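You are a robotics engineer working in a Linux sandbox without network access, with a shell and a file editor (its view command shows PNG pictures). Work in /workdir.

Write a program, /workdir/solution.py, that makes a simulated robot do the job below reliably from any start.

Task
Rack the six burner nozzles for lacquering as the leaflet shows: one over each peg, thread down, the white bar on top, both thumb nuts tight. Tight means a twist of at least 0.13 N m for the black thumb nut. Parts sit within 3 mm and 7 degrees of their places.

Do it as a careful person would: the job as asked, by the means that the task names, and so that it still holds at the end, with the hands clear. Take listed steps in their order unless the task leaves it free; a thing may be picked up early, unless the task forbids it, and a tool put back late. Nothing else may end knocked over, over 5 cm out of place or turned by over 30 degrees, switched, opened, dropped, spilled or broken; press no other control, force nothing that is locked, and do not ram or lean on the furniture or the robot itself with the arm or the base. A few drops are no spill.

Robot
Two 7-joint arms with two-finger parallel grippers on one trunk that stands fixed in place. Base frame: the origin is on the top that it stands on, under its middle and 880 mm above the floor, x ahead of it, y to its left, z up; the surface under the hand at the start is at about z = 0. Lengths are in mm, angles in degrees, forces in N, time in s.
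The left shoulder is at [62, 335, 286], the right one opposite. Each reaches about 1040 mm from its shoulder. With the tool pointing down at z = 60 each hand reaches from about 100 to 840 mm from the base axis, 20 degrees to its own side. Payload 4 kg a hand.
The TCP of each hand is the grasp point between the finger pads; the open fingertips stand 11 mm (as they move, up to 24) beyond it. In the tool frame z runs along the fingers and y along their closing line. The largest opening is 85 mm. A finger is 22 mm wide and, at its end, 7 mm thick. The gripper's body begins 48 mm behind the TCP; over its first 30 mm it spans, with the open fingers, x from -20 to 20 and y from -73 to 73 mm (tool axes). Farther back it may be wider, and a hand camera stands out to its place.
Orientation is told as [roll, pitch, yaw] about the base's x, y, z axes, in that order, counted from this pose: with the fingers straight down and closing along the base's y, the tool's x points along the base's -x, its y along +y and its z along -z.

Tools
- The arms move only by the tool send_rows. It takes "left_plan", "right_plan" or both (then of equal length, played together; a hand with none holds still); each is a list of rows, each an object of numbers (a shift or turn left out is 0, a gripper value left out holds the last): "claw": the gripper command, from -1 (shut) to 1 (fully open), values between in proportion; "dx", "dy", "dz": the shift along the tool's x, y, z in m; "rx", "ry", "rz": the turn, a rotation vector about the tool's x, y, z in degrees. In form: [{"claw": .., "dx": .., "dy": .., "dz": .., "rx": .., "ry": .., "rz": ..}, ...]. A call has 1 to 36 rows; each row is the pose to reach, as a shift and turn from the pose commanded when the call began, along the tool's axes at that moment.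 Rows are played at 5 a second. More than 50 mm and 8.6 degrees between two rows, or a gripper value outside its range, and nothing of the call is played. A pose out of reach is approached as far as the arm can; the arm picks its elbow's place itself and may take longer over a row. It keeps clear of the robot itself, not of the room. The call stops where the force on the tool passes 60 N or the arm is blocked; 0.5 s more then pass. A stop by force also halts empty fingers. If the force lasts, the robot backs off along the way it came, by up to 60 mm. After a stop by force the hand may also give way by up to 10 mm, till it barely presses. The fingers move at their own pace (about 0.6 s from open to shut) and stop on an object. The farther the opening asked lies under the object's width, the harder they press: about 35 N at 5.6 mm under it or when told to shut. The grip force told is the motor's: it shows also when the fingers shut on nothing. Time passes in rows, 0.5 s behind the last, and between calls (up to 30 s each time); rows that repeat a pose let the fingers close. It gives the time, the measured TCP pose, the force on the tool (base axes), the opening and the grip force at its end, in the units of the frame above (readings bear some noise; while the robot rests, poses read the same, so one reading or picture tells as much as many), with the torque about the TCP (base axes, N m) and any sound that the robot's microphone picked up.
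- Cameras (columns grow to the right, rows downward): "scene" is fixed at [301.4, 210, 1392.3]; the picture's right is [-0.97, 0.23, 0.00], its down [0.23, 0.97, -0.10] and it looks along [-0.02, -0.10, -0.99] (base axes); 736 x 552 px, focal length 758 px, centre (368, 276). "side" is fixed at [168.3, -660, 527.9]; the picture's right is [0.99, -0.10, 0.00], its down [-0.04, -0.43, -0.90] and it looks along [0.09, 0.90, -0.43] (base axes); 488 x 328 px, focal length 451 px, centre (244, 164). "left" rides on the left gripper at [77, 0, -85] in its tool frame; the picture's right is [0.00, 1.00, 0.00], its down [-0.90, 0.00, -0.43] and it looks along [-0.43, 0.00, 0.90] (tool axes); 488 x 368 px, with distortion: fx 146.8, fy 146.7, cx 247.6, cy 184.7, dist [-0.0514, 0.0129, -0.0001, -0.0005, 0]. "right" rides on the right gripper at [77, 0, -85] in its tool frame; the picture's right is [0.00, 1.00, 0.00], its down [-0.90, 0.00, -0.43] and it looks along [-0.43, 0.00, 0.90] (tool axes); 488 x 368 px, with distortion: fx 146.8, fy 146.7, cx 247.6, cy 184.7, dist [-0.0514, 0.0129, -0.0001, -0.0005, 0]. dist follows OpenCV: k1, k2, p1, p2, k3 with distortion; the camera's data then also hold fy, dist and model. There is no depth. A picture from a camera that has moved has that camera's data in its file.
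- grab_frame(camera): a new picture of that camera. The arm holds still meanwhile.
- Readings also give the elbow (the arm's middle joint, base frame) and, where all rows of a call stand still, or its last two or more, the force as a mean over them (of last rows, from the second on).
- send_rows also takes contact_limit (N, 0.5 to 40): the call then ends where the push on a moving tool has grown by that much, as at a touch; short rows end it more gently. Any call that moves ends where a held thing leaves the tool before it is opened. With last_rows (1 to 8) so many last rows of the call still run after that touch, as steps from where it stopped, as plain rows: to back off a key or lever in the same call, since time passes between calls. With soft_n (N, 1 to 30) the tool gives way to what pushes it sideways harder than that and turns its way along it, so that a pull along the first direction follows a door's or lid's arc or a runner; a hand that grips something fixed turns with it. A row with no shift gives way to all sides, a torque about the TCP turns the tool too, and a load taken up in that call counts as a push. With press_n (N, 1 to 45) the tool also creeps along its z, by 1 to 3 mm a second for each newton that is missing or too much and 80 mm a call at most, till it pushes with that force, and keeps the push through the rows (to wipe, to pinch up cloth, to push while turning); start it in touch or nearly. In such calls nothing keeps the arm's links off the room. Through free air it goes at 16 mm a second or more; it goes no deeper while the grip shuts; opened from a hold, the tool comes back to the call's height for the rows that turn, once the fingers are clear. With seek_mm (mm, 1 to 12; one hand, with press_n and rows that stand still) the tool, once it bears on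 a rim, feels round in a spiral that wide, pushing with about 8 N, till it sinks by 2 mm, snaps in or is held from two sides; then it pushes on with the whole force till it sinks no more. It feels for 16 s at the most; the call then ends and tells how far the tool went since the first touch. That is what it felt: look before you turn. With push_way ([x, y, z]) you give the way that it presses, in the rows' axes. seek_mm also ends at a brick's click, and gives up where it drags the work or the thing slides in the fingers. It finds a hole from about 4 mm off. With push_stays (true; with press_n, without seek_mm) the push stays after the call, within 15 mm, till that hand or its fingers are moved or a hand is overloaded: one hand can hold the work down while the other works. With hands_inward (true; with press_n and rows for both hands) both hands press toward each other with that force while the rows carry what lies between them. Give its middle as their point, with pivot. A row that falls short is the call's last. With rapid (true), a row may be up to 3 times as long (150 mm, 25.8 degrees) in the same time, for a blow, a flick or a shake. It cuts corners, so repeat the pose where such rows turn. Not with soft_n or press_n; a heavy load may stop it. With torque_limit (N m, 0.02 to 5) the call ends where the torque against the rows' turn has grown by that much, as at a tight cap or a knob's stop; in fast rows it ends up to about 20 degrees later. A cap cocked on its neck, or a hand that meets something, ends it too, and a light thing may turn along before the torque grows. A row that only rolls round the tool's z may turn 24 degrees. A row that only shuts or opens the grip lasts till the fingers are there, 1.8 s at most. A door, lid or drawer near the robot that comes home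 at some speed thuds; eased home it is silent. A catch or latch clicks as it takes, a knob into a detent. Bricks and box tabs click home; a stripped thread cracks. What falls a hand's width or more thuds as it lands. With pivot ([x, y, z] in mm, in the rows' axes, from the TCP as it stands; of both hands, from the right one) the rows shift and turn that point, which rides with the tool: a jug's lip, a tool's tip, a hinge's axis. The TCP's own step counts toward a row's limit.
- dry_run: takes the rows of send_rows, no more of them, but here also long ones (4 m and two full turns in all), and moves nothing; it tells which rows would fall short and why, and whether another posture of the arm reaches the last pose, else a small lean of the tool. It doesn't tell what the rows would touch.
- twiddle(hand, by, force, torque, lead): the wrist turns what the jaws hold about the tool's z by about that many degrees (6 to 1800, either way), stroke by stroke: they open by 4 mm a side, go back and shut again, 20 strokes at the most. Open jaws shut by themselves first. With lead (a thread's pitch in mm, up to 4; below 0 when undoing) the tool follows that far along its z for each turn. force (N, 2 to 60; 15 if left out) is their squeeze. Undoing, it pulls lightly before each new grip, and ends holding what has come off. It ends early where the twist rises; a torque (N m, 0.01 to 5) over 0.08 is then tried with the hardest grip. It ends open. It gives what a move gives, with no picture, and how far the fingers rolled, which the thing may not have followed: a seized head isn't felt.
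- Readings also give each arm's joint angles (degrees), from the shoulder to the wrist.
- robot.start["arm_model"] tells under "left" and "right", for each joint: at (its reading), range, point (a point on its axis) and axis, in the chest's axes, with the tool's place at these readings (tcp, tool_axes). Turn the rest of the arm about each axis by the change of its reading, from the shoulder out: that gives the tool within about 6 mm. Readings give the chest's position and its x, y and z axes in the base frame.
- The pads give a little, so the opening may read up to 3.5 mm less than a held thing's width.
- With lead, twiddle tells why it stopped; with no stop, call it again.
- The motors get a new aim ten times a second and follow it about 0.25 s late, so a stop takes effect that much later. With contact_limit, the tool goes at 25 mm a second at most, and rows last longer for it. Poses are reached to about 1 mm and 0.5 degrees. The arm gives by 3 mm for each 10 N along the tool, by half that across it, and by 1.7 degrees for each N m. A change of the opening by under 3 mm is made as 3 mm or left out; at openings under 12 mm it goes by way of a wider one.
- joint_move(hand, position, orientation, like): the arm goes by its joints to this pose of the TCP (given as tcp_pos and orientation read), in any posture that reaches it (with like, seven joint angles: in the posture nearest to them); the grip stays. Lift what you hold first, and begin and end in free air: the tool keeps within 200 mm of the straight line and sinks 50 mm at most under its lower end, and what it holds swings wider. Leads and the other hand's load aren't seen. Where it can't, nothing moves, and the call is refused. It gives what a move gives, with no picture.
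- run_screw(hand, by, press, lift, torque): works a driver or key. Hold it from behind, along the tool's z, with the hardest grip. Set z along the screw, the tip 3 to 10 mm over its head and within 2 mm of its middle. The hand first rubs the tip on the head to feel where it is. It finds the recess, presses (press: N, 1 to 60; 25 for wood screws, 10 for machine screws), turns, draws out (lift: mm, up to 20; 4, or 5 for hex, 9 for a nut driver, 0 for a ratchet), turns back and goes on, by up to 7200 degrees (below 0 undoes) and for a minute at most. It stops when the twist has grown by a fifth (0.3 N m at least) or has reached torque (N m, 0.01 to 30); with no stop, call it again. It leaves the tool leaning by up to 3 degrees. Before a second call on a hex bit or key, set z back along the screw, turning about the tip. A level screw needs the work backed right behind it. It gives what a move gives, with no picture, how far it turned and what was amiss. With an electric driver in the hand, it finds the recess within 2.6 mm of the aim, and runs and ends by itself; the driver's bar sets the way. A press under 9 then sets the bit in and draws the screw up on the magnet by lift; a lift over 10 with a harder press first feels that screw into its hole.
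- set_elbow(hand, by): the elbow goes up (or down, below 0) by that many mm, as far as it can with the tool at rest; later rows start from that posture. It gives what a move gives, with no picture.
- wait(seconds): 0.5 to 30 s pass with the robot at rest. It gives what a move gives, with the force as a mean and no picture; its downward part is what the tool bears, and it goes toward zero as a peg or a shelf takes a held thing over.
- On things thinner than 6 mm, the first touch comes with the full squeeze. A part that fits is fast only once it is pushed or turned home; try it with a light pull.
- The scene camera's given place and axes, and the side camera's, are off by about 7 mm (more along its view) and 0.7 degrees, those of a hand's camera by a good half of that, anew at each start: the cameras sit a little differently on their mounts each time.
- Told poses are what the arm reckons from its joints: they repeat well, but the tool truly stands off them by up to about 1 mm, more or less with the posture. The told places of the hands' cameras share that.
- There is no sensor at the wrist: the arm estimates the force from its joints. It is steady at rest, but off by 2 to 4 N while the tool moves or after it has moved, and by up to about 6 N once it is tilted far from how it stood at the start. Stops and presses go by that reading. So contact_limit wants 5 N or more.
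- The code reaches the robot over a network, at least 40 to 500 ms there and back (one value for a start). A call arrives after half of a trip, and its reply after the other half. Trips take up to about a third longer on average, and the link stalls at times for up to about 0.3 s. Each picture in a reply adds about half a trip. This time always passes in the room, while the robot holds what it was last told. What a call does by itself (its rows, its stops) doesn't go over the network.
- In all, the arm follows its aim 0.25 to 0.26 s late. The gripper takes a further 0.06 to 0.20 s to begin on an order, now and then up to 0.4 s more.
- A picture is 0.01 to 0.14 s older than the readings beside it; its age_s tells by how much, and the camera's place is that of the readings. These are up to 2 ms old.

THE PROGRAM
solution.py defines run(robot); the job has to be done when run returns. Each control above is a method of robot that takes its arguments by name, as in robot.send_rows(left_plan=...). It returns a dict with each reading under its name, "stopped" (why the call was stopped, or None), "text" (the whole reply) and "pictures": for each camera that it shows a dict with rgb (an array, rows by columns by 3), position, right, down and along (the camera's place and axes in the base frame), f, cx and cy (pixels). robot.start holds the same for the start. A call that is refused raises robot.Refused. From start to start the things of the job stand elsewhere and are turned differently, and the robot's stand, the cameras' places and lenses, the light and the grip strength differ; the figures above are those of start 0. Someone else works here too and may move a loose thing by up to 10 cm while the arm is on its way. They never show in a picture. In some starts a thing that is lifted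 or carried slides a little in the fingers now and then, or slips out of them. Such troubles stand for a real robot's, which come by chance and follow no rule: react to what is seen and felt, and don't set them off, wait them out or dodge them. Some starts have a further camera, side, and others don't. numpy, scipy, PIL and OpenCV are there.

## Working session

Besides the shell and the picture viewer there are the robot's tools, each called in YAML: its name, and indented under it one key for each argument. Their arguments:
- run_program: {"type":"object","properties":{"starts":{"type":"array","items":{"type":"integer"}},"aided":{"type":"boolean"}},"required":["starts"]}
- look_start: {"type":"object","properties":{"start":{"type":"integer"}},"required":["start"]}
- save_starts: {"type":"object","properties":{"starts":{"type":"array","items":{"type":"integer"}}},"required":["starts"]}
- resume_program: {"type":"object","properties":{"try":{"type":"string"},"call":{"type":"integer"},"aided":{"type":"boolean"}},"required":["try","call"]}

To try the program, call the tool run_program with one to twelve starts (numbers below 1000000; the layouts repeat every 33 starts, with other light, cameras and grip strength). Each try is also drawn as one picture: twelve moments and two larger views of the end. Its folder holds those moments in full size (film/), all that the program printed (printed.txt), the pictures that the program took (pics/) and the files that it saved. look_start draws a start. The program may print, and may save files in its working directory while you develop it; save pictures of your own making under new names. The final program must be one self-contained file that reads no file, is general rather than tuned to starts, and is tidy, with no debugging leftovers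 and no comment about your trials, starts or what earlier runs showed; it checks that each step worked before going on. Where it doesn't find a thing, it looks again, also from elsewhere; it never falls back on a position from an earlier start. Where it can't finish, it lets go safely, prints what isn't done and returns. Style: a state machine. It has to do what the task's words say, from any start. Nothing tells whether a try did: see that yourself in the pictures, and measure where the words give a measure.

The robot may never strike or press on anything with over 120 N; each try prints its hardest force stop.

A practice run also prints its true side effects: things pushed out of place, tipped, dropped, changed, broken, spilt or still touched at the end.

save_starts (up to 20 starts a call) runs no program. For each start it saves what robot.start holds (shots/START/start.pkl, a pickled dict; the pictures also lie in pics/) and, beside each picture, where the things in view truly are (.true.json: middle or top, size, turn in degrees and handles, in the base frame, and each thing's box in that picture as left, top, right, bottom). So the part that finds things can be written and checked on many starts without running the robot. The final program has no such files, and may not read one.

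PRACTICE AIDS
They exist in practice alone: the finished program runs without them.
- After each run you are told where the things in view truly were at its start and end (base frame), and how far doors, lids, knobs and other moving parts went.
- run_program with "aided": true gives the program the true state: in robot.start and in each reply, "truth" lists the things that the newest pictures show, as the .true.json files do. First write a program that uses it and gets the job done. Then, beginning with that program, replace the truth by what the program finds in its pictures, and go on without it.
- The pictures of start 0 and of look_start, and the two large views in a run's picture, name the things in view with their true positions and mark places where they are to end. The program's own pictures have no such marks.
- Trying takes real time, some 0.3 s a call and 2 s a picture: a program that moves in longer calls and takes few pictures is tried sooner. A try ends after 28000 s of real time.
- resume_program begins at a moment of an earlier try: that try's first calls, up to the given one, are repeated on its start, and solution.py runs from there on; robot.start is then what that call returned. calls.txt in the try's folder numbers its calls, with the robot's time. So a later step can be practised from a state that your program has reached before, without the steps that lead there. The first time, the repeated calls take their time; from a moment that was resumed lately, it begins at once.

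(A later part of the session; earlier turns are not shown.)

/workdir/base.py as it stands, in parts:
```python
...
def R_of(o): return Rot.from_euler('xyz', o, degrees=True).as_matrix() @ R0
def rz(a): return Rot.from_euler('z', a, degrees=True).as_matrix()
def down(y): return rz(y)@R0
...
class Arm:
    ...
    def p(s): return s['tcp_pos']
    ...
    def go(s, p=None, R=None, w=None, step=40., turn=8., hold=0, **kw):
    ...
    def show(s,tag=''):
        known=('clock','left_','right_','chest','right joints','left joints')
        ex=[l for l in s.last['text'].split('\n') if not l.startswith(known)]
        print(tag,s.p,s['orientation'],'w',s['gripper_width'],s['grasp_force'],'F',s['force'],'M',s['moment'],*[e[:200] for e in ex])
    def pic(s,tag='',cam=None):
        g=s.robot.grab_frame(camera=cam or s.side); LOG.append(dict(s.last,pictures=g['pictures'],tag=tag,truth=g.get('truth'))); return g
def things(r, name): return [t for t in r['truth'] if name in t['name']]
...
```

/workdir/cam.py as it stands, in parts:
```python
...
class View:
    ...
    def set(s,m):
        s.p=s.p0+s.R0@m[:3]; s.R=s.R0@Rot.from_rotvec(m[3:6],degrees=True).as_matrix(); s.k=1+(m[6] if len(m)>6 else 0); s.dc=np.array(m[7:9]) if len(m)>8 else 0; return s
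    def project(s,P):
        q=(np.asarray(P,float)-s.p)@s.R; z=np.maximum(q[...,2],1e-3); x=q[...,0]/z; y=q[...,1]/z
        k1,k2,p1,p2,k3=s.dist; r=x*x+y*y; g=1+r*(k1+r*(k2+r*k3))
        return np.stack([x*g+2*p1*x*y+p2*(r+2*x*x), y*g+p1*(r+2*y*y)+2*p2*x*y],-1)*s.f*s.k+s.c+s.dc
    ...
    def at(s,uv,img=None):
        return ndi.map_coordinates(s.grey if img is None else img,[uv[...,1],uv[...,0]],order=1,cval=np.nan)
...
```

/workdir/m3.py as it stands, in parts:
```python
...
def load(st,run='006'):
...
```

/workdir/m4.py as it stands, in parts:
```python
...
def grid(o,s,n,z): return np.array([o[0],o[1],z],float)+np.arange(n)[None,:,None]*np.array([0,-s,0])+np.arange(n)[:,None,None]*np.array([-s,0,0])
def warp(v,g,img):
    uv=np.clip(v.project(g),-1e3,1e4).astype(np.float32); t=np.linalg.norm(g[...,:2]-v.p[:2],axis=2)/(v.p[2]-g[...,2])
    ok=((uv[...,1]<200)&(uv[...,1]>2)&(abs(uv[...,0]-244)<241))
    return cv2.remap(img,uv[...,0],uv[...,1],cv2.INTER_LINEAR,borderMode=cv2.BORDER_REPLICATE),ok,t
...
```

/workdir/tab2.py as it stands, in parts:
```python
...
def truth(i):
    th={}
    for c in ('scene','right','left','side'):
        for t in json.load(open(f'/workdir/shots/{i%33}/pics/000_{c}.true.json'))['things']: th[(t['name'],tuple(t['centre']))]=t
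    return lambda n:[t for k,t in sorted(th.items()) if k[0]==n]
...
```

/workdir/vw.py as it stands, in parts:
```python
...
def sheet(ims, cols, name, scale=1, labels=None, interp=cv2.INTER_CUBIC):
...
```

View /workdir/v/a.png

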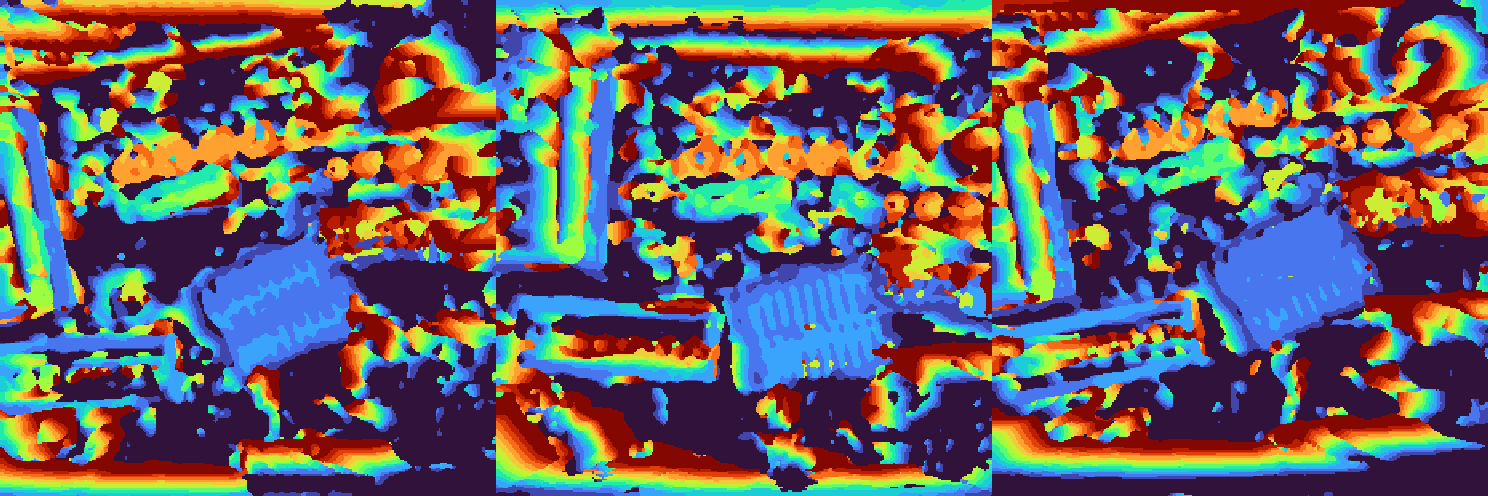

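```bash
cd /workdir; cat > m5.py <<'E'
exec(open('m4.py').read().split('ims=[]')[0])
ims=[];im2=[]
def clutter(v):
    lg=np.log(cv2.GaussianBlur(v.rgb.astype(np.float32),(0,0),.8)+15)
    red=lg[...,0]-lg[...,1]; lum=lg.mean(2)
    gr=np.hypot(*np.gradient(cv2.GaussianBlur(lum,(0,0),1.)))
    smooth=cv2.dilate(gr,np.ones((9,9)))[:200]<.02
    r0=np.median(red[:200][smooth]); l0=np.median(lum[:200][smooth])
    return np.dstack([np.clip((red-r0-.04)/.08,0,1),np.clip((lum-l0-.3)/.25,0,1),np.clip((gr-.05)/.08,0,1)]).astype(np.float32)
for st in (0,14,26):
    D,L,A,x=load(st); S=[v for v,l in zip(A,L) if l['tag']=='survey']+[A[10],A[12]]
    o=(540,220); n=310; s=1.5
    C=[clutter(v) for v in S]
    im2+=[S[7].rgb[:200],C[7][:200]*255,C[4][:200]*255]
    C=[cv2.morphologyEx(c.max(2),cv2.MORPH_CLOSE,cv2.getStructuringElement(cv2.MORPH_ELLIPSE,(7,7))) for c in C]
    H=0; solid=1
    for z in range(3,60,6):
        g=grid(o,s,n,z); acc=0; W=0
        for v,c in zip(S,C):
            i,ok,t=warp(v,g,c); w=ok*(t<1.1); acc=acc+w*np.log(.25+.75*i)
        solid=np.minimum(solid,np.exp(acc)) if z>12 else np.exp(acc); H=H+6*solid
    ims.append(cv2.applyColorMap((H*4.2).astype(np.uint8),cv2.COLORMAP_TURBO)[...,::-1])
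sheet(ims,3,'a',1.6,interp=cv2.INTER_NEAREST); sheet(im2,3,'b')
E
python3 m5.py
```

```text
0 [  0.   4.  -6.  -0.  -0.   0.   0.  -1.   0. 190. 146. -85.  10.  -0.] 0.1526478740576094
14 [  2.  -5.  -1.   0.  -0.  -0.   0.  -0.   0. 222. 107. -93.  10.  -0.] 0.14607216311827081
26 [ -3.   0.  -1.   0.   0.  -1.   0.  -1.   1. 215. 119. -78.  10.  -0.] 0.12369203948101093
```

View /workdir/v/a.png

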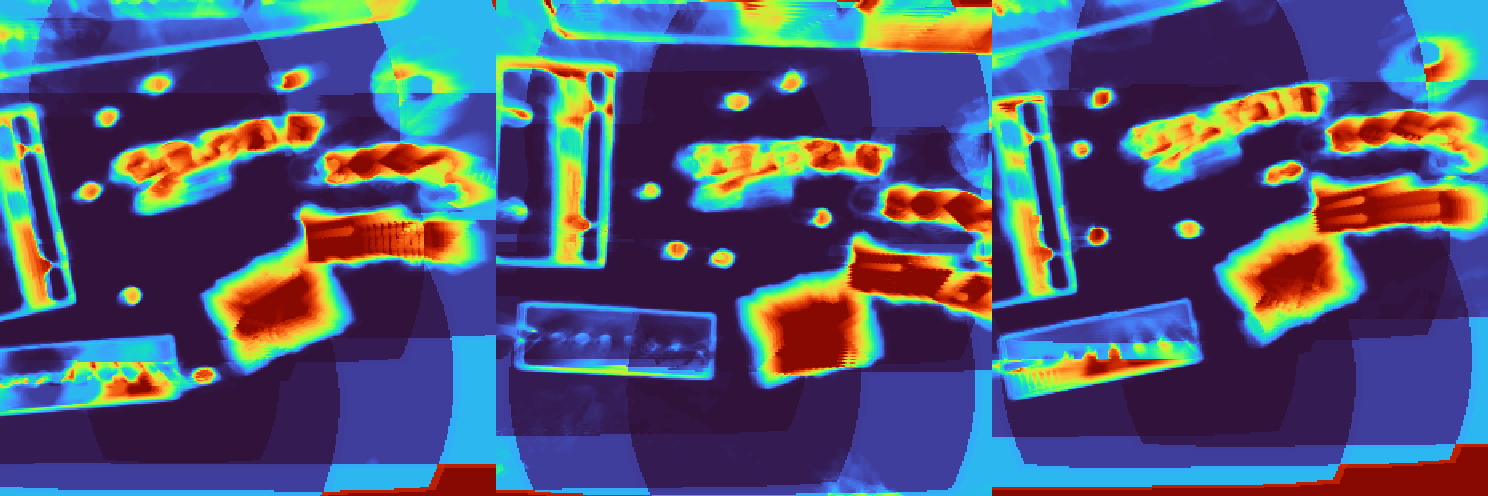

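View /workdir/v/b.png

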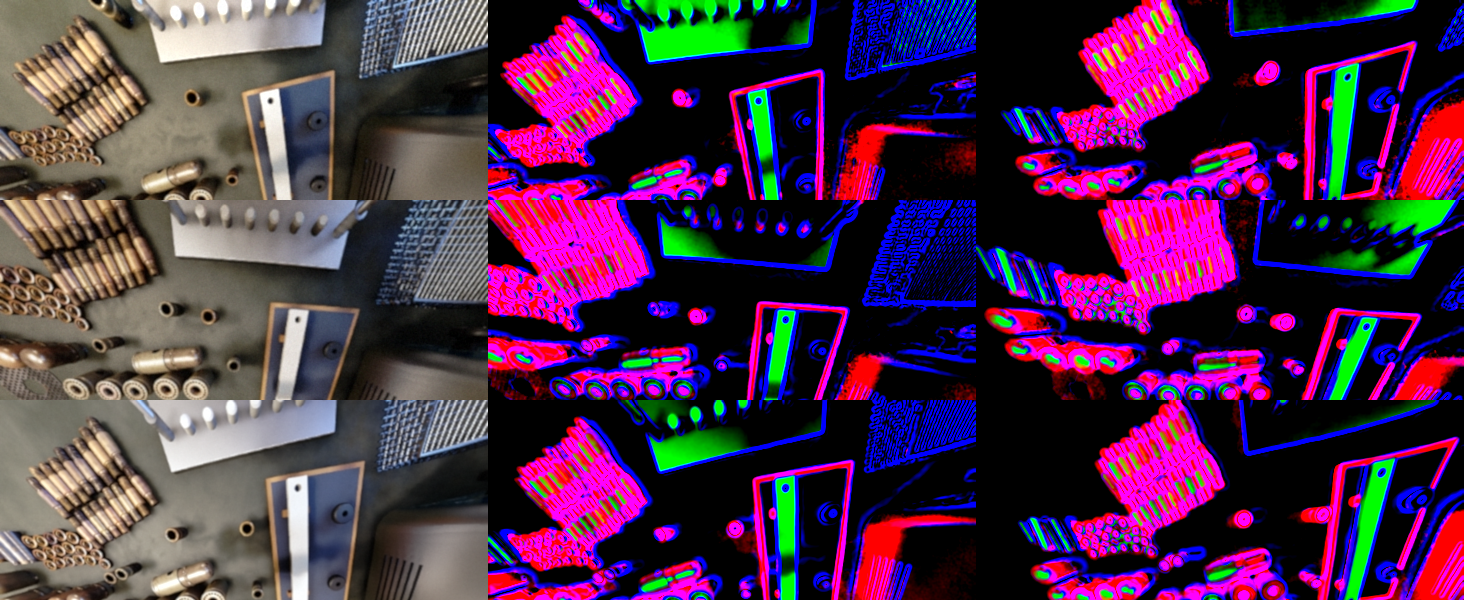

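```bash
cd /workdir; cat > m6.py <<'E'
from m3 import *
from tab2 import truth
np.set_printoptions(precision=3)
def bore(v,c,r0):
    c=np.array(c,float); a=np.arange(24)*np.pi/12; d=np.c_[np.cos(a),np.sin(a),0*a]
    for it in range(3):
        s=np.arange(r0-3.5,r0+2.5,.1); uv=v.project(c+s[None,:,None]*d[:,None]); pr=v.at(uv)
        if not np.isfinite(pr).all() or uv[...,1].max()>205: return None
        g=ndi.gaussian_filter1d(pr,5,axis=1,order=1,mode='nearest'); g=np.maximum(g-.5*g.max(1)[:,None],0)+1e-9
        r=(g*s).sum(1)/g.sum(1); A=np.c_[d[:,:2],np.ones(24)]; w=np.ones(24)
        for k in range(4):
            x=np.linalg.lstsq(A*w[:,None],r*w,rcond=None)[0]; e=r-A@x; w=1/np.sqrt(1+(e/.3)**2)
        c[:2]+=x[:2]
    return c,x[2],np.median(abs(e))
for st in (0,14,26):
    D,L,A,x=load(st); T=np.array([t['centre'][:2] for t in truth(st)('burner nozzle')])
    if st==0: A+=[View(l['pictures']['right'],x[:9]) for l in pickle.load(open('runs/004_start0/log.pkl','rb'))]
    obs=[];rr=[]
    for i,v in enumerate(A):
        for j,t in enumerate(T):
            if np.linalg.norm(t-v.p[:2])/(v.p[2]-34)>1.1: continue
            b=bore(v,[*t,34],5.2)
            if b and b[2]<.25 and np.linalg.norm(b[0][:2]-t)<3: obs.append((i,j,v.project(b[0]))); rr.append(b[1])
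    print(len(obs),np.mean(rr),np.std(rr))
    for name,wf,wc in (('rigid',1e4,1e3),('f',1,1e3),('f+c',1,.1)):
        def res(y):
            return np.concatenate([A[i].set(y[:9]).project([*y[9+2*j:11+2*j],34])-uv for i,j,uv in obs]+[y[:3]/20,y[3:6]/2,[y[6]*wf],y[7:9]*wc])
        r=opt.least_squares(res,np.r_[np.zeros(9),T.ravel()],loss='soft_l1',f_scale=.3); print(name,r.x[:9],np.median(abs(r.fun)).round(3),(r.x[9:]-T.ravel()).round(1))
E
python3 m6.py
```

```text
0 [  0.378   3.968  -6.391  -0.475  -0.027   0.149   0.018  -1.026   0.484 190.17  146.173 -85.018  10.     -0.218] 0.1526478740576094
84 4.753910442510564 0.4782222558722908
rigid [ 1.305  3.268 -4.188 -0.654 -0.041  0.408  0.    -0.    -0.   ] 0.141 [ 0.3 -0.5 -0.3 -0.3 -0.1 -0.7 -0.1 -0.6 -0.  -0.3 -0.3  0.3]
f [ 1.34   3.324 -4.458 -0.635 -0.048  0.404  0.002 -0.    -0.   ] 0.134 [ 0.4 -0.5 -0.3 -0.3 -0.1 -0.7 -0.1 -0.6  0.1 -0.4 -0.3  0.3]
f+c [ 0.795  3.065 -3.885 -0.494 -0.108  0.394  0.    -0.667 -0.597] 0.115 [ 0.4 -0.5 -0.2 -0.2 -0.1 -0.6 -0.  -0.5  0.2 -0.3 -0.2  0.5]
14 [  1.652  -5.129  -1.393   0.175  -0.083  -0.469   0.01   -0.488   0.069 222.014 106.561 -93.243  10.     -0.053] 0.14607216311827081
55 4.723367693229844 0.5225902038354362
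rigid [ 1.546 -5.265 -0.052  0.049 -0.026 -0.151 -0.    -0.    -0.   ] 0.102 [ 0.6  0.6  0.5  0.1  0.1 -0.4 -0.   0.4 -0.1  0.4  0.1 -0.5]
f [ 1.547 -5.266 -0.038  0.048 -0.026 -0.151 -0.    -0.    -0.   ] 0.101 [ 0.6  0.6  0.5  0.1  0.1 -0.4 -0.   0.4 -0.1  0.4  0.1 -0.5]
f+c [ 1.372 -5.266 -0.012  0.096 -0.092 -0.169  0.    -0.399 -0.126] 0.078 [ 0.6  0.7  0.5  0.1  0.1 -0.3 -0.   0.4 -0.1  0.5  0.1 -0.4]
26 [ -3.14    0.372  -1.324   0.101   0.177  -0.662   0.019  -0.814   0.651 214.769 118.846 -78.421  10.     -0.298] 0.12369203948101093
46 4.806443489603271 0.5001715617200094
rigid [-1.505 -0.12   0.846  0.045 -0.016 -0.503 -0.    -0.    -0.   ] 0.107 [-0.2  1.   0.3  0.9 -0.3  0.4  0.4  0.7 -0.2  0.9  0.   0.9]
f [-1.479 -0.123  1.189  0.041 -0.025 -0.504 -0.002 -0.    -0.   ] 0.103 [-0.2  1.   0.3  0.9 -0.3  0.4  0.4  0.7 -0.2  1.   0.   1. ]
f+c [-2.056 -0.504  1.648  0.19  -0.108 -0.51  -0.003 -0.734 -0.722] 0.074 [-0.2  1.   0.4  0.9 -0.3  0.3  0.3  0.6 -0.1  1.   0.2  0.9]
```

```bash
cd /workdir
cat > ex8.py <<'E'
def main(robot):
    A=Arm(robot,'right'); B=Arm(robot,'left'); S=robot.start
    rack=things(S,'steel')[0]; c=np.array(rack['centre']); c[2]=0; u=rz(rack['yaw'])@[1,0,0]
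    bar=things(S,'keeper')[0]; b=np.array(bar['centre']); b[2]=0
    nuts=[np.array(t['centre'])*[1,1,0] for t in things(S,'thumb')]
    B.go([B.p[0],B.p[1],400]); B.go([330,640,400],R_of([0,0,45])); B.go([60,740,400],R_of([0,0,90])); print(B.p,B['joint angles'],B['elbow'])
    def dry(tag,p,R,full=False):
        d=A.aR.T@(p-A.ap); rv=Rot.from_matrix(A.aR.T@R).as_rotvec(degrees=True)
        r=robot.dry_run(right_plan=[dict(dx=d[0]/1e3,dy=d[1]/1e3,dz=d[2]/1e3,rx=rv[0],ry=rv[1],rz=rv[2])])
        print(tag,r if full else r['text'][:230])
    A.go([300,0,200],down(0),w=32)
    dry('bar',b+[0,0,42],down(bar['yaw']),True)
    A.go(c+[60,-120,130],down(-90))
    for s in (55,0,-55,-78): dry(f'peg {s}',c+s*u+[0,0,55 if s>-70 else 82],down(rack['yaw']),s==-55)
    for y in (0,-45,-135,-180,-225,-265): dry(f'stud {y}',c-78*u+[0,0,82],down(y))
    A.go(c-78*u+[0,0,110]); A.show('stud'); print(c-78*u,A['joint angles']); A.pic('s','scene')
    A.go(c+[100,-100,130],down(-180)); y=bar['yaw']-270; A.go(b+[0,-80,130],down(y))
    for n in nuts:
        dry('nut',n+[0,0,39],down(y))
    if b[1]<200:
        n=nuts[1]; A.go(n+rz(y)@[-20,0,60]); A.go(n+rz(y)@[20,0,60],step=2,contact_limit=6); A.show('side'); print(rz(y).T@(A.p-n)); A.go(n+rz(y)@[-20,0,60])
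E
cat base.py ex8.py > solution.py
```

```text
(no output)
```

run_program:
  starts: [9,17,18,29]
  aided: true

```text
start 9: the program ran to its end; ended at 26 s after 22 calls; force stops 0; side effects: none; picture: runs/012_start9/film.png
truly, at the start (base frame, mm): steel lacquering rack middle [194.0, 261.0, 33.0], turned -84.0 degrees; burner nozzle middle [428.0, 107.0, 17.0], turned 174.0 degrees; burner nozzle middle [426.0, 226.0, 17.0], turned -117.0 degrees; burner nozzle middle [303.0, 242.0, 17.0], turned 81.0 degrees; burner nozzle middle [144.0, 177.0, 17.0], turned -97.0 degrees; burner nozzle middle [451.0, 149.0, 17.0], turned -42.0 degrees; burner nozzle middle [467.0, 42.0, 17.0], turned -13.0 degrees; white keeper bar middle [336.0, 315.0, 23.0], turned 7.0 degrees; black thumb nut middle [285.0, 362.0, 17.0], turned 97.0 degrees; black thumb nut middle [375.0, 373.0, 17.0], turned 97.0 degrees; cleaner lid middle [332.0, 551.0, 223.0], turned -83.0 degrees; ultrasonic cleaner middle [332.0, 551.0, 105.0], turned -83.0 degrees; ultrasonic cleaner plug middle [623.0, 625.0, 170.0], turned -83.0 degrees; lid middle [288.0, 752.0, 164.0], turned -83.0 degrees; ultrasonic cleaner cord middle [538.0, 618.0, 30.0]; cleaner timer middle [243.0, 468.0, 61.0], turned to 0.0 degrees (shut 0.0, open 270.0)
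truly, at the end (base frame, mm): steel lacquering rack middle [194.0, 261.0, 33.0], turned -84.0 degrees; burner nozzle middle [428.0, 107.0, 17.0], turned 174.0 degrees; burner nozzle middle [426.0, 226.0, 17.0], turned -117.0 degrees; burner nozzle middle [303.0, 242.0, 17.0], turned 81.0 degrees; burner nozzle middle [144.0, 177.0, 17.0], turned -97.0 degrees; burner nozzle middle [451.0, 149.0, 17.0], turned -42.0 degrees; burner nozzle middle [467.0, 42.0, 17.0], turned -13.0 degrees; white keeper bar middle [336.0, 315.0, 23.0], turned 7.0 degrees; black thumb nut middle [285.0, 362.0, 17.0], turned 97.0 degrees; black thumb nut middle [375.0, 373.0, 17.0], turned 97.0 degrees; air chamber middle [360.0, 199.0, 21.0], turned -75.0 degrees; domed cap middle [328.0, 174.0, 15.0], turned -164.0 degrees; air chamber middle [365.0, 161.0, 21.0], turned -155.0 degrees; air chamber middle [339.0, 135.0, 15.0], turned -164.0 degrees; air chamber middle [375.0, 120.0, 21.0], turned 9.0 degrees; nozzle rack parts board middle [333.0, 340.0, 10.0], turned 7.0 degrees
truly, parts that move: cleaner timer turns from 0 (shut) to 270 (open) degrees: 0 at the start, 0 to 0 on the way, 0 at the end
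ame': 'burner nozzle', 'centre': [467.0, 42.0, 17.0], 'size': [16.0, 16.0, 34.0], 'yaw': -13.0, 'tilt': 0, 'foot_top_z': [0.0, 34.0]}, {'name': 'white keeper bar', 'centre': [336.0, 315.0, 23.0], 'size': [176.0, 20.0, 8.0], 'yaw': 7.0, 'tilt': 0, 'foot_top_z': [19.0, 27.0]}, {'name': 'black thumb nut', 'centre': [285.0, 362.0, 17.0], 'size': [22.0, 22.0, 16.0], 'yaw': 97.0, 'tilt': 0, 'foot_top_z': [9.0, 25.0]}, {'name': 'black thumb nut', 'centre': [375.0, 373.0, 17.0], 'size': [22.0, 22.0, 16.0], 'yaw': 97.0, 'tilt': 0, 'foot_top_z': [9.0, 25.0]}, {'name': 'threaded pipe nipple', 'centre': [229.0, 117.0, 6.0], 'size': [12.0, 13.0, 43.0], 'yaw': -74.0, 'tilt': 90, 'foot_top_z': [0.0, 13.0]}, {'name': 'threaded pipe nipple', 'centre': [219.0, 130.0, 6.0], 'size': [12.0, 13.0, 44.0], 'yaw': -66.0, 'tilt': 90, 'foot_top_z': [0.0, 13.0]}, {'name': 'threaded pipe nipple', 'centre': [234.0, 106.0, 6.0], 'size': [12.0, 13.0, 43.0], 'yaw': -74.0, 'tilt': 90, 'foot_top_z': [0.0, 13.0]}, {'name': 'threaded pipe nipple', 'centre': [238.0, 93.0, 6.0], 'size': [12.0, 13.0, 44.0], 'yaw': -74.0, 'tilt': 90, 'foot_top_z': [0.0, 13.0]}, {'name': 'threaded pipe nipple', 'centre': [246.0, 82.0, 6.0], 'size': [12.0, 13.0, 44.0], 'yaw': -75.0, 'tilt': 90, 'foot_top_z': [0.0, 13.0]}, {'name': 'domed cap', 'centre': [328.0, 174.0, 15.0], 'size': [28.0, 28.0, 50.0], 'yaw': -164.0, 'tilt': 90, 'foot_top_z': [-2.0, 33.0]}], 'pictures': {}}
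peg -78 every row is in reach
stud 0 right hand would fall short: row 1 (row 1: the arm would meet the robot's body; short by 63.0 mm and 27.0 degrees; no clear posture reaches the last pose from here; it does with the tool turned by [21.0, 21.0, 0.0] degrees about t
stud -45 right hand would fall short: row 1 (row 1: the arm would meet the other arm; short by 25.0 mm and 5.0 degrees; no clear posture reaches the last pose from here; it does with the tool turned by [11.0, 11.0, 0.0] degrees about the b
stud -135 every row is in reach
stud -180 every row is in reach
stud -225 every row is in reach
stud -265 every row is in reach
stud [186.8 338.4 110.1] [  0.   -0.1 -90.2] w 32.5 0.2 F [-1.6 -1.1  1.1] M [ 0.1  -0.35 -0.02]
[185.85 338.57   0.  ] [ 84.6  62.6  18.8  39.5 -16.9  79.9  17.2]
nut every row is in reach
nut right hand would fall short: row 1 (row 1: joint 4 at its end (1 is at the shoulder); short by 44.0 mm and 0.0 degrees; no clear posture reaches the last pose from here; it does with the tool turned by [30.0, 4.0, 0.0] degrees abo

start 17: the program ran to its end; ended at 20 s after 22 calls; force stops 0; side effects: none; picture: runs/012_start17/film.png
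truly, at the start (base frame, mm): steel lacquering rack middle [177.0, 341.0, 33.0], turned -81.0 degrees; burner nozzle middle [331.0, 319.0, 17.0], turned 101.0 degrees; burner nozzle middle [296.0, 297.0, 17.0], turned 156.0 degrees; burner nozzle middle [266.0, 250.0, 17.0], turned -60.0 degrees; burner nozzle middle [421.0, 269.0, 17.0], turned -67.0 degrees; burner nozzle middle [258.0, 298.0, 17.0], turned -149.0 degrees; burner nozzle middle [288.0, 213.0, 17.0], turned 148.0 degrees; white keeper bar middle [340.0, 387.0, 23.0], turned 9.0 degrees; black thumb nut middle [287.0, 433.0, 17.0], turned 99.0 degrees; black thumb nut middle [376.0, 447.0, 17.0], turned 99.0 degrees; cleaner lid middle [308.0, 623.0, 223.0], turned -79.0 degrees; domed cap middle [376.0, 23.0, 25.0], turned -79.0 degrees; domed cap middle [370.0, 59.0, 25.0], turned -79.0 degrees; domed cap middle [374.0, -14.0, 24.0], turned -79.0 degrees; domed cap middle [364.0, 89.0, 26.0], turned -79.0 degrees; short domed cap middle [347.0, -30.0, 20.0], turned -79.0 degrees
truly, at the end (base frame, mm): steel lacquering rack middle [177.0, 341.0, 33.0], turned -81.0 degrees; burner nozzle middle [331.0, 319.0, 17.0], turned 101.0 degrees; burner nozzle middle [296.0, 297.0, 17.0], turned 156.0 degrees; burner nozzle middle [266.0, 250.0, 17.0], turned -60.0 degrees; burner nozzle middle [421.0, 269.0, 17.0], turned -67.0 degrees; burner nozzle middle [258.0, 298.0, 17.0], turned -149.0 degrees; burner nozzle middle [288.0, 213.0, 17.0], turned 148.0 degrees; white keeper bar middle [340.0, 387.0, 23.0], turned 9.0 degrees; black thumb nut middle [287.0, 433.0, 17.0], turned 99.0 degrees; black thumb nut middle [376.0, 447.0, 17.0], turned 99.0 degrees; air chamber middle [362.0, 274.0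, 21.0], turned -71.0 degrees; domed cap middle [333.0, 247.0, 15.0], turned -160.0 degrees; air chamber middle [370.0, 237.0, 21.0], turned -151.0 degrees; air chamber middle [347.0, 209.0, 15.0], turned -160.0 degrees; air chamber middle [383.0, 197.0, 21.0], turned 13.0 degrees; nozzle rack parts board middle [336.0, 412.0, 10.0], turned 9.0 degrees
truly, parts that move: cleaner timer turns from 0 (shut) to 270 (open) degrees: 0 at the start, 0 to 0 on the way, 0 at the end
, {'name': 'threaded pipe nipple', 'centre': [258.0, 149.0, 6.0], 'size': [12.0, 13.0, 44.0], 'yaw': -70.0, 'tilt': 90, 'foot_top_z': [0.0, 13.0]}], 'pictures': {}}
peg -78 right hand would fall short: row 1 (row 1: joint 4 at its end (1 is at the shoulder); short by 32.0 mm and 1.0 degrees; no clear posture reaches the last pose from here)
stud 0 right hand would fall short: row 1 (row 1: the arm would meet the other arm; short by 100.0 mm and 42.0 degrees; no clear posture reaches the last pose from here; it does with the tool turned by [21.0, 21.0, 0.0] degrees about the
stud -45 right hand would fall short: row 1 (row 1: joint 4 at its end (1 is at the shoulder); short by 32.0 mm and 7.0 degrees; no clear posture reaches the last pose from here; it does with the tool turned by [15.0, 0.0, 0.0] degrees abo
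stud -135 right hand would fall short: row 1 (row 1: joint 4 at its end (1 is at the shoulder); short by 32.0 mm and 7.0 degrees; no clear posture reaches the last pose from here; it does with the tool turned by [15.0, 0.0, 0.0] degrees abo
stud -180 right hand would fall short: row 1 (row 1: joint 4 at its end (1 is at the shoulder); short by 32.0 mm and 13.0 degrees; no clear posture reaches the last pose from here; it does with the tool turned by [15.0, 0.0, 0.0] degrees ab
stud -225 right hand would fall short: row 1 (row 1: joint 4 at its end (1 is at the shoulder); short by 31.0 mm and 19.0 degrees; no clear posture reaches the last pose from here; it does with the tool turned by [15.0, 0.0, 0.0] degrees ab
stud -265 right hand would fall short: row 1 (row 1: joint 4 at its end (1 is at the shoulder); short by 31.0 mm and 25.0 degrees; no clear posture reaches the last pose from here; it does with the tool turned by [15.0, 1.0, 0.0] degrees ab
stud [185.2 363.1 115.3] [  0.    0.  -89.8] w 32.4 0.1 F [ 0.9  0.6 -0.3] M [-0.06 -0.04  0.16] right hand out of reach, approached as far as the arm can: row 5 (row 5: the arm would meet the other arm; short by 23.0 mm and 0.0 degrees)
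[164.8  418.04   0.  ] [ 82.9  68.1  16.9  25.5 -15.7  87.4  14.5]
nut right hand would fall short: row 1 (row 1: joint 4 at its end (1 is at the shoulder); short by 111.0 mm and 0.0 degrees; no clear posture reaches the last pose from here; it does with the tool turned by [30.0, 5.0, 0.0] degrees ab
nut right hand would fall short: row 1 (row 1: joint 4 at its end (1 is at the shoulder); short by 137.0 mm and 0.0 degrees; no clear posture reaches the last pose from here)

start 18: the program ran to its end; ended at 19 s after 22 calls; force stops 0; side effects: none; picture: runs/012_start18/film.png
truly, at the start (base frame, mm): steel lacquering rack middle [178.0, 289.0, 33.0], turned -76.0 degrees; burner nozzle middle [284.0, 186.0, 17.0], turned -83.0 degrees; burner nozzle middle [293.0, 165.0, 17.0], turned -84.0 degrees; burner nozzle middle [279.0, 262.0, 17.0], turned 32.0 degrees; burner nozzle middle [295.0, 130.0, 17.0], turned -170.0 degrees; burner nozzle middle [331.0, 271.0, 17.0], turned 114.0 degrees; burner nozzle middle [415.0, 185.0, 17.0], turned 149.0 degrees; white keeper bar middle [334.0, 346.0, 23.0], turned 6.0 degrees; black thumb nut middle [284.0, 394.0, 17.0], turned 96.0 degrees; black thumb nut middle [373.0, 403.0, 17.0], turned 96.0 degrees; cleaner lid middle [333.0, 582.0, 223.0], turned -84.0 degrees; ultrasonic cleaner middle [333.0, 582.0, 105.0], turned -84.0 degrees; domed cap middle [342.0, 44.0, 26.0], turned -84.0 degrees; air chamber middle [380.0, 71.0, 21.0], turned -117.0 degrees; domed cap middle [345.0, 14.0, 25.0], turned -84.0 degrees; air chamber middle [377.0, 114.0, 21.0], turned -29.0 degrees
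truly, at the end (base frame, mm): steel lacquering rack middle [178.0, 289.0, 33.0], turned -76.0 degrees; burner nozzle middle [284.0, 186.0, 17.0], turned -83.0 degrees; burner nozzle middle [293.0, 165.0, 17.0], turned -84.0 degrees; burner nozzle middle [279.0, 262.0, 17.0], turned 32.0 degrees; burner nozzle middle [295.0, 130.0, 17.0], turned -170.0 degrees; burner nozzle middle [331.0, 271.0, 17.0], turned 114.0 degrees; burner nozzle middle [415.0, 185.0, 17.0], turned 149.0 degrees; white keeper bar middle [334.0, 346.0, 23.0], turned 6.0 degrees; black thumb nut middle [284.0, 394.0, 17.0], turned 96.0 degrees; black thumb nut middle [373.0, 403.0, 17.0], turned 96.0 degrees; air chamber middle [356.0, 229.0, 21.0], turned -76.0 degrees; domed cap middle [325.0, 205.0, 15.0], turned -165.0 degrees; air chamber middle [361.0, 191.0, 21.0], turned -156.0 degrees; air chamber middle [335.0, 165.0, 15.0], turned -165.0 degrees; air chamber middle [370.0, 150.0, 21.0], turned 8.0 degrees; nozzle rack parts board middle [332.0, 370.0, 10.0], turned 6.0 degrees
 6.0], 'size': [12.0, 13.0, 44.0], 'yaw': -74.0, 'tilt': 90, 'foot_top_z': [0.0, 13.0]}], 'pictures': {}}
peg -78 right hand would fall short: row 1 (row 1: the arm would meet the robot's body; short by 61.0 mm and 4.0 degrees; no clear posture reaches the last pose from here; it does with the tool turned by [15.0, 26.0, 0.0] degrees about th
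stud 0 right hand would fall short: row 1 (row 1: the arm would meet the robot's body; short by 102.0 mm and 42.0 degrees; no clear posture reaches the last pose from here)
stud -45 right hand would fall short: row 1 (row 1: the arm would meet the other arm; short by 90.0 mm and 19.0 degrees; no clear posture reaches the last pose from here; it does with the tool turned by [21.0, 21.0, 0.0] degrees about the 
stud -135 right hand would fall short: row 1 (row 1: the arm would meet the robot's body; short by 60.0 mm and 13.0 degrees; no clear posture reaches the last pose from here; it does with the tool turned by [11.0, 11.0, 0.0] degrees about t
stud -180 right hand would fall short: row 1 (row 1: the arm would meet the robot's body; short by 42.0 mm and 17.0 degrees; no clear posture reaches the last pose from here; it does with the tool turned by [11.0, 11.0, 0.0] degrees about t
stud -225 right hand would fall short: row 1 (row 1: the arm would meet the robot's body; short by 42.0 mm and 26.0 degrees; no clear posture reaches the last pose from here; it does with the tool turned by [11.0, 11.0, 0.0] degrees about t
stud -265 right hand would fall short: row 1 (row 1: the arm would meet the robot's body; short by 37.0 mm and 30.0 degrees; no clear posture reaches the last pose from here; it does with the tool turned by [19.0, 23.0, 0.0] degrees about t
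stud [183.  305.4 116.6] [  0.   -0.1 -89.6] w 31.6 0.1 F [-0.4  1.8  0.9] M [-0.3  -0.12 -0.03] right hand out of reach, approached as far as the arm can: row 5 (row 5: the arm would meet the robot's body; short by 30.0 mm and 0.0 degrees)
[159.13 364.68   0.  ] [ 86.4  56.3  19.5  52.5 -16.8  73.5  20. ]
nut right hand would fall short: row 1 (row 1: joint 4 at its end (1 is at the shoulder); short by 39.0 mm and 0.0 degrees; no clear posture reaches the last pose from here; it does with the tool turned by [30.0, 3.0, 0.0] degrees abo
nut right hand would fall short: row 1 (row 1: joint 4 at its end (1 is at the shoulder); short by 80.0 mm and 0.0 degrees; no clear posture reaches the last pose from here; it does with the tool turned by [30.0, 3.0, 0.0] degrees abo

start 29: the program ran to its end; ended at 26 s after 25 calls; force stops 0; side effects: none; picture: runs/012_start29/film.png
truly, at the start (base frame, mm): steel lacquering rack middle [252.0, 114.0, 33.0], turned -111.0 degrees; burner nozzle middle [342.0, 61.0, 17.0], turned -25.0 degrees; burner nozzle middle [315.0, 24.0, 17.0], turned -159.0 degrees; burner nozzle middle [471.0, -59.0, 17.0], turned 139.0 degrees; burner nozzle middle [447.0, -112.0, 17.0], turned 111.0 degrees; burner nozzle middle [453.0, 31.0, 17.0], turned 4.0 degrees; burner nozzle middle [405.0, 42.0, 17.0], turned 142.0 degrees; white keeper bar middle [414.0, 118.0, 23.0], turned -9.0 degrees; black thumb nut middle [378.0, 178.0, 17.0], turned 81.0 degrees; black thumb nut middle [467.0, 163.0, 17.0], turned 81.0 degrees; cleaner lid middle [476.0, 343.0, 223.0], turned -99.0 degrees; nozzle rack leaflet middle [597.0, -81.0, 115.0], turned -98.0 degrees; air chamber middle [399.0, -84.0, 21.0], turned -7.0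 degrees; air chamber middle [401.0, -41.0, 21.0], turned -171.0 degrees; air chamber middle [395.0, -120.0, 21.0], turned -44.0 degrees; air chamber middle [406.0, -4.0, 21.0], turned -91.0 degrees
truly, at the end (base frame, mm): steel lacquering rack middle [252.0, 114.0, 33.0], turned -111.0 degrees; burner nozzle middle [342.0, 61.0, 17.0], turned -25.0 degrees; burner nozzle middle [315.0, 24.0, 17.0], turned -159.0 degrees; burner nozzle middle [471.0, -59.0, 17.0], turned 139.0 degrees; burner nozzle middle [447.0, -112.0, 17.0], turned 111.0 degrees; burner nozzle middle [453.0, 31.0, 17.0], turned 4.0 degrees; burner nozzle middle [405.0, 42.0, 17.0], turned 142.0 degrees; white keeper bar middle [414.0, 118.0, 23.0], turned -9.0 degrees; black thumb nut middle [378.0, 178.0, 17.0], turned 81.0 degrees; black thumb nut middle [467.0, 163.0, 17.0], turned 81.0 degrees; nozzle rack parts board middle [418.0, 143.0, 10.0], turned -9.0 degrees; air chamber middle [406.0, -4.0, 21.0], turned -91.0 degrees; cleaner timer middle [369.0, 287.0, 61.0], turned to 0.0 degrees (shut 0.0, open 270.0); domed cap middle [369.0, -18.0, 15.0], turned 180.0 degrees; air chamber middle [401.0, -41.0, 21.0], turned -171.0 degrees; ultrasonic cleaner middle [476.0, 343.0, 105.0], turned -99.0 degrees
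truly, parts that move: cleaner timer turns from 0 (shut) to 270 (open) degrees: 0 at the start, 0 to 0 on the way, 0 at the end
, -59.0, 17.0], 'size': [16.0, 16.0, 34.0], 'yaw': 139.0, 'tilt': 0, 'foot_top_z': [0.0, 34.0]}, {'name': 'burner nozzle', 'centre': [447.0, -112.0, 17.0], 'size': [16.0, 16.0, 34.0], 'yaw': 111.0, 'tilt': 0, 'foot_top_z': [0.0, 34.0]}, {'name': 'burner nozzle', 'centre': [453.0, 31.0, 17.0], 'size': [16.0, 16.0, 34.0], 'yaw': 4.0, 'tilt': 0, 'foot_top_z': [0.0, 34.0]}, {'name': 'burner nozzle', 'centre': [405.0, 42.0, 17.0], 'size': [16.0, 16.0, 34.0], 'yaw': 142.0, 'tilt': 0, 'foot_top_z': [0.0, 34.0]}, {'name': 'white keeper bar', 'centre': [414.0, 118.0, 23.0], 'size': [176.0, 20.0, 8.0], 'yaw': -9.0, 'tilt': 0, 'foot_top_z': [19.0, 27.0]}, {'name': 'black thumb nut', 'centre': [378.0, 178.0, 17.0], 'size': [22.0, 22.0, 16.0], 'yaw': 81.0, 'tilt': 0, 'foot_top_z': [9.0, 25.0]}, {'name': 'black thumb nut', 'centre': [467.0, 163.0, 17.0], 'size': [22.0, 22.0, 16.0], 'yaw': 81.0, 'tilt': 0, 'foot_top_z': [9.0, 25.0]}, {'name': 'domed cap', 'centre': [369.0, -18.0, 15.0], 'size': [28.0, 28.0, 50.0], 'yaw': 180.0, 'tilt': 90, 'foot_top_z': [-2.0, 33.0]}, {'name': 'air chamber', 'centre': [406.0, -4.0, 21.0], 'size': [30.0, 30.0, 42.0], 'yaw': -91.0, 'tilt': 180, 'foot_top_z': [0.0, 42.0]}, {'name': 'air chamber', 'centre': [369.0, -59.0, 15.0], 'size': [30.0, 30.0, 42.0], 'yaw': 180.0, 'tilt': 90, 'foot_top_z': [-4.0, 34.0]}, {'name': 'threaded pipe nipple', 'centre': [252.0, -31.0, 6.0], 'size': [12.0, 13.0, 44.0], 'yaw': -82.0, 'tilt': 90, 'foot_top_z': [0.0, 13.0]}, {'name': 'air chamber', 'centre': [401.0, -41.0, 21.0], 'size': [30.0, 30.0, 42.0], 'yaw': -171.0, 'tilt': 180, 'foot_top_z': [0.0, 42.0]}, {'name': 'threaded pipe nipple', 'centre':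 [258.0, -46.0, 6.0], 'size': [12.0, 13.0, 43.0], 'yaw': -90.0, 'tilt': 90, 'foot_top_z': [0.0, 13.0]}], 'pictures': {}}
peg -78 every row is in reach
stud 0 every row is in reach
stud -45 every row is in reach
stud -135 every row is in reach
stud -180 every row is in reach
stud -225 every row is in reach
stud -265 every row is in reach
stud [279.5 187.1 110.8] [  0.1  -0.2 -89.9] w 32.0 0.0 F [-0.2 -0.3 -0.6] M [ 0.1  -0.1   0.09]
[279.95 186.82   0.  ] [66.1 44.6 -1.6 77.1  1.6 58.5 22. ]
nut every row is in reach
nut every row is in reach
side [466.5 156.5  60.1] [-0.1 -0.4 80.9] w 32.0 0.1 F [-0.7 -1.8  0. ] M [ 0.25 -0.13  0.01] stopped in row 10 (right hand): the force on the tool changed by as much as was asked; the commanded pose now lies on the row's line, as far along as the tool got
[-6.5  -0.52 60.1 ]
```

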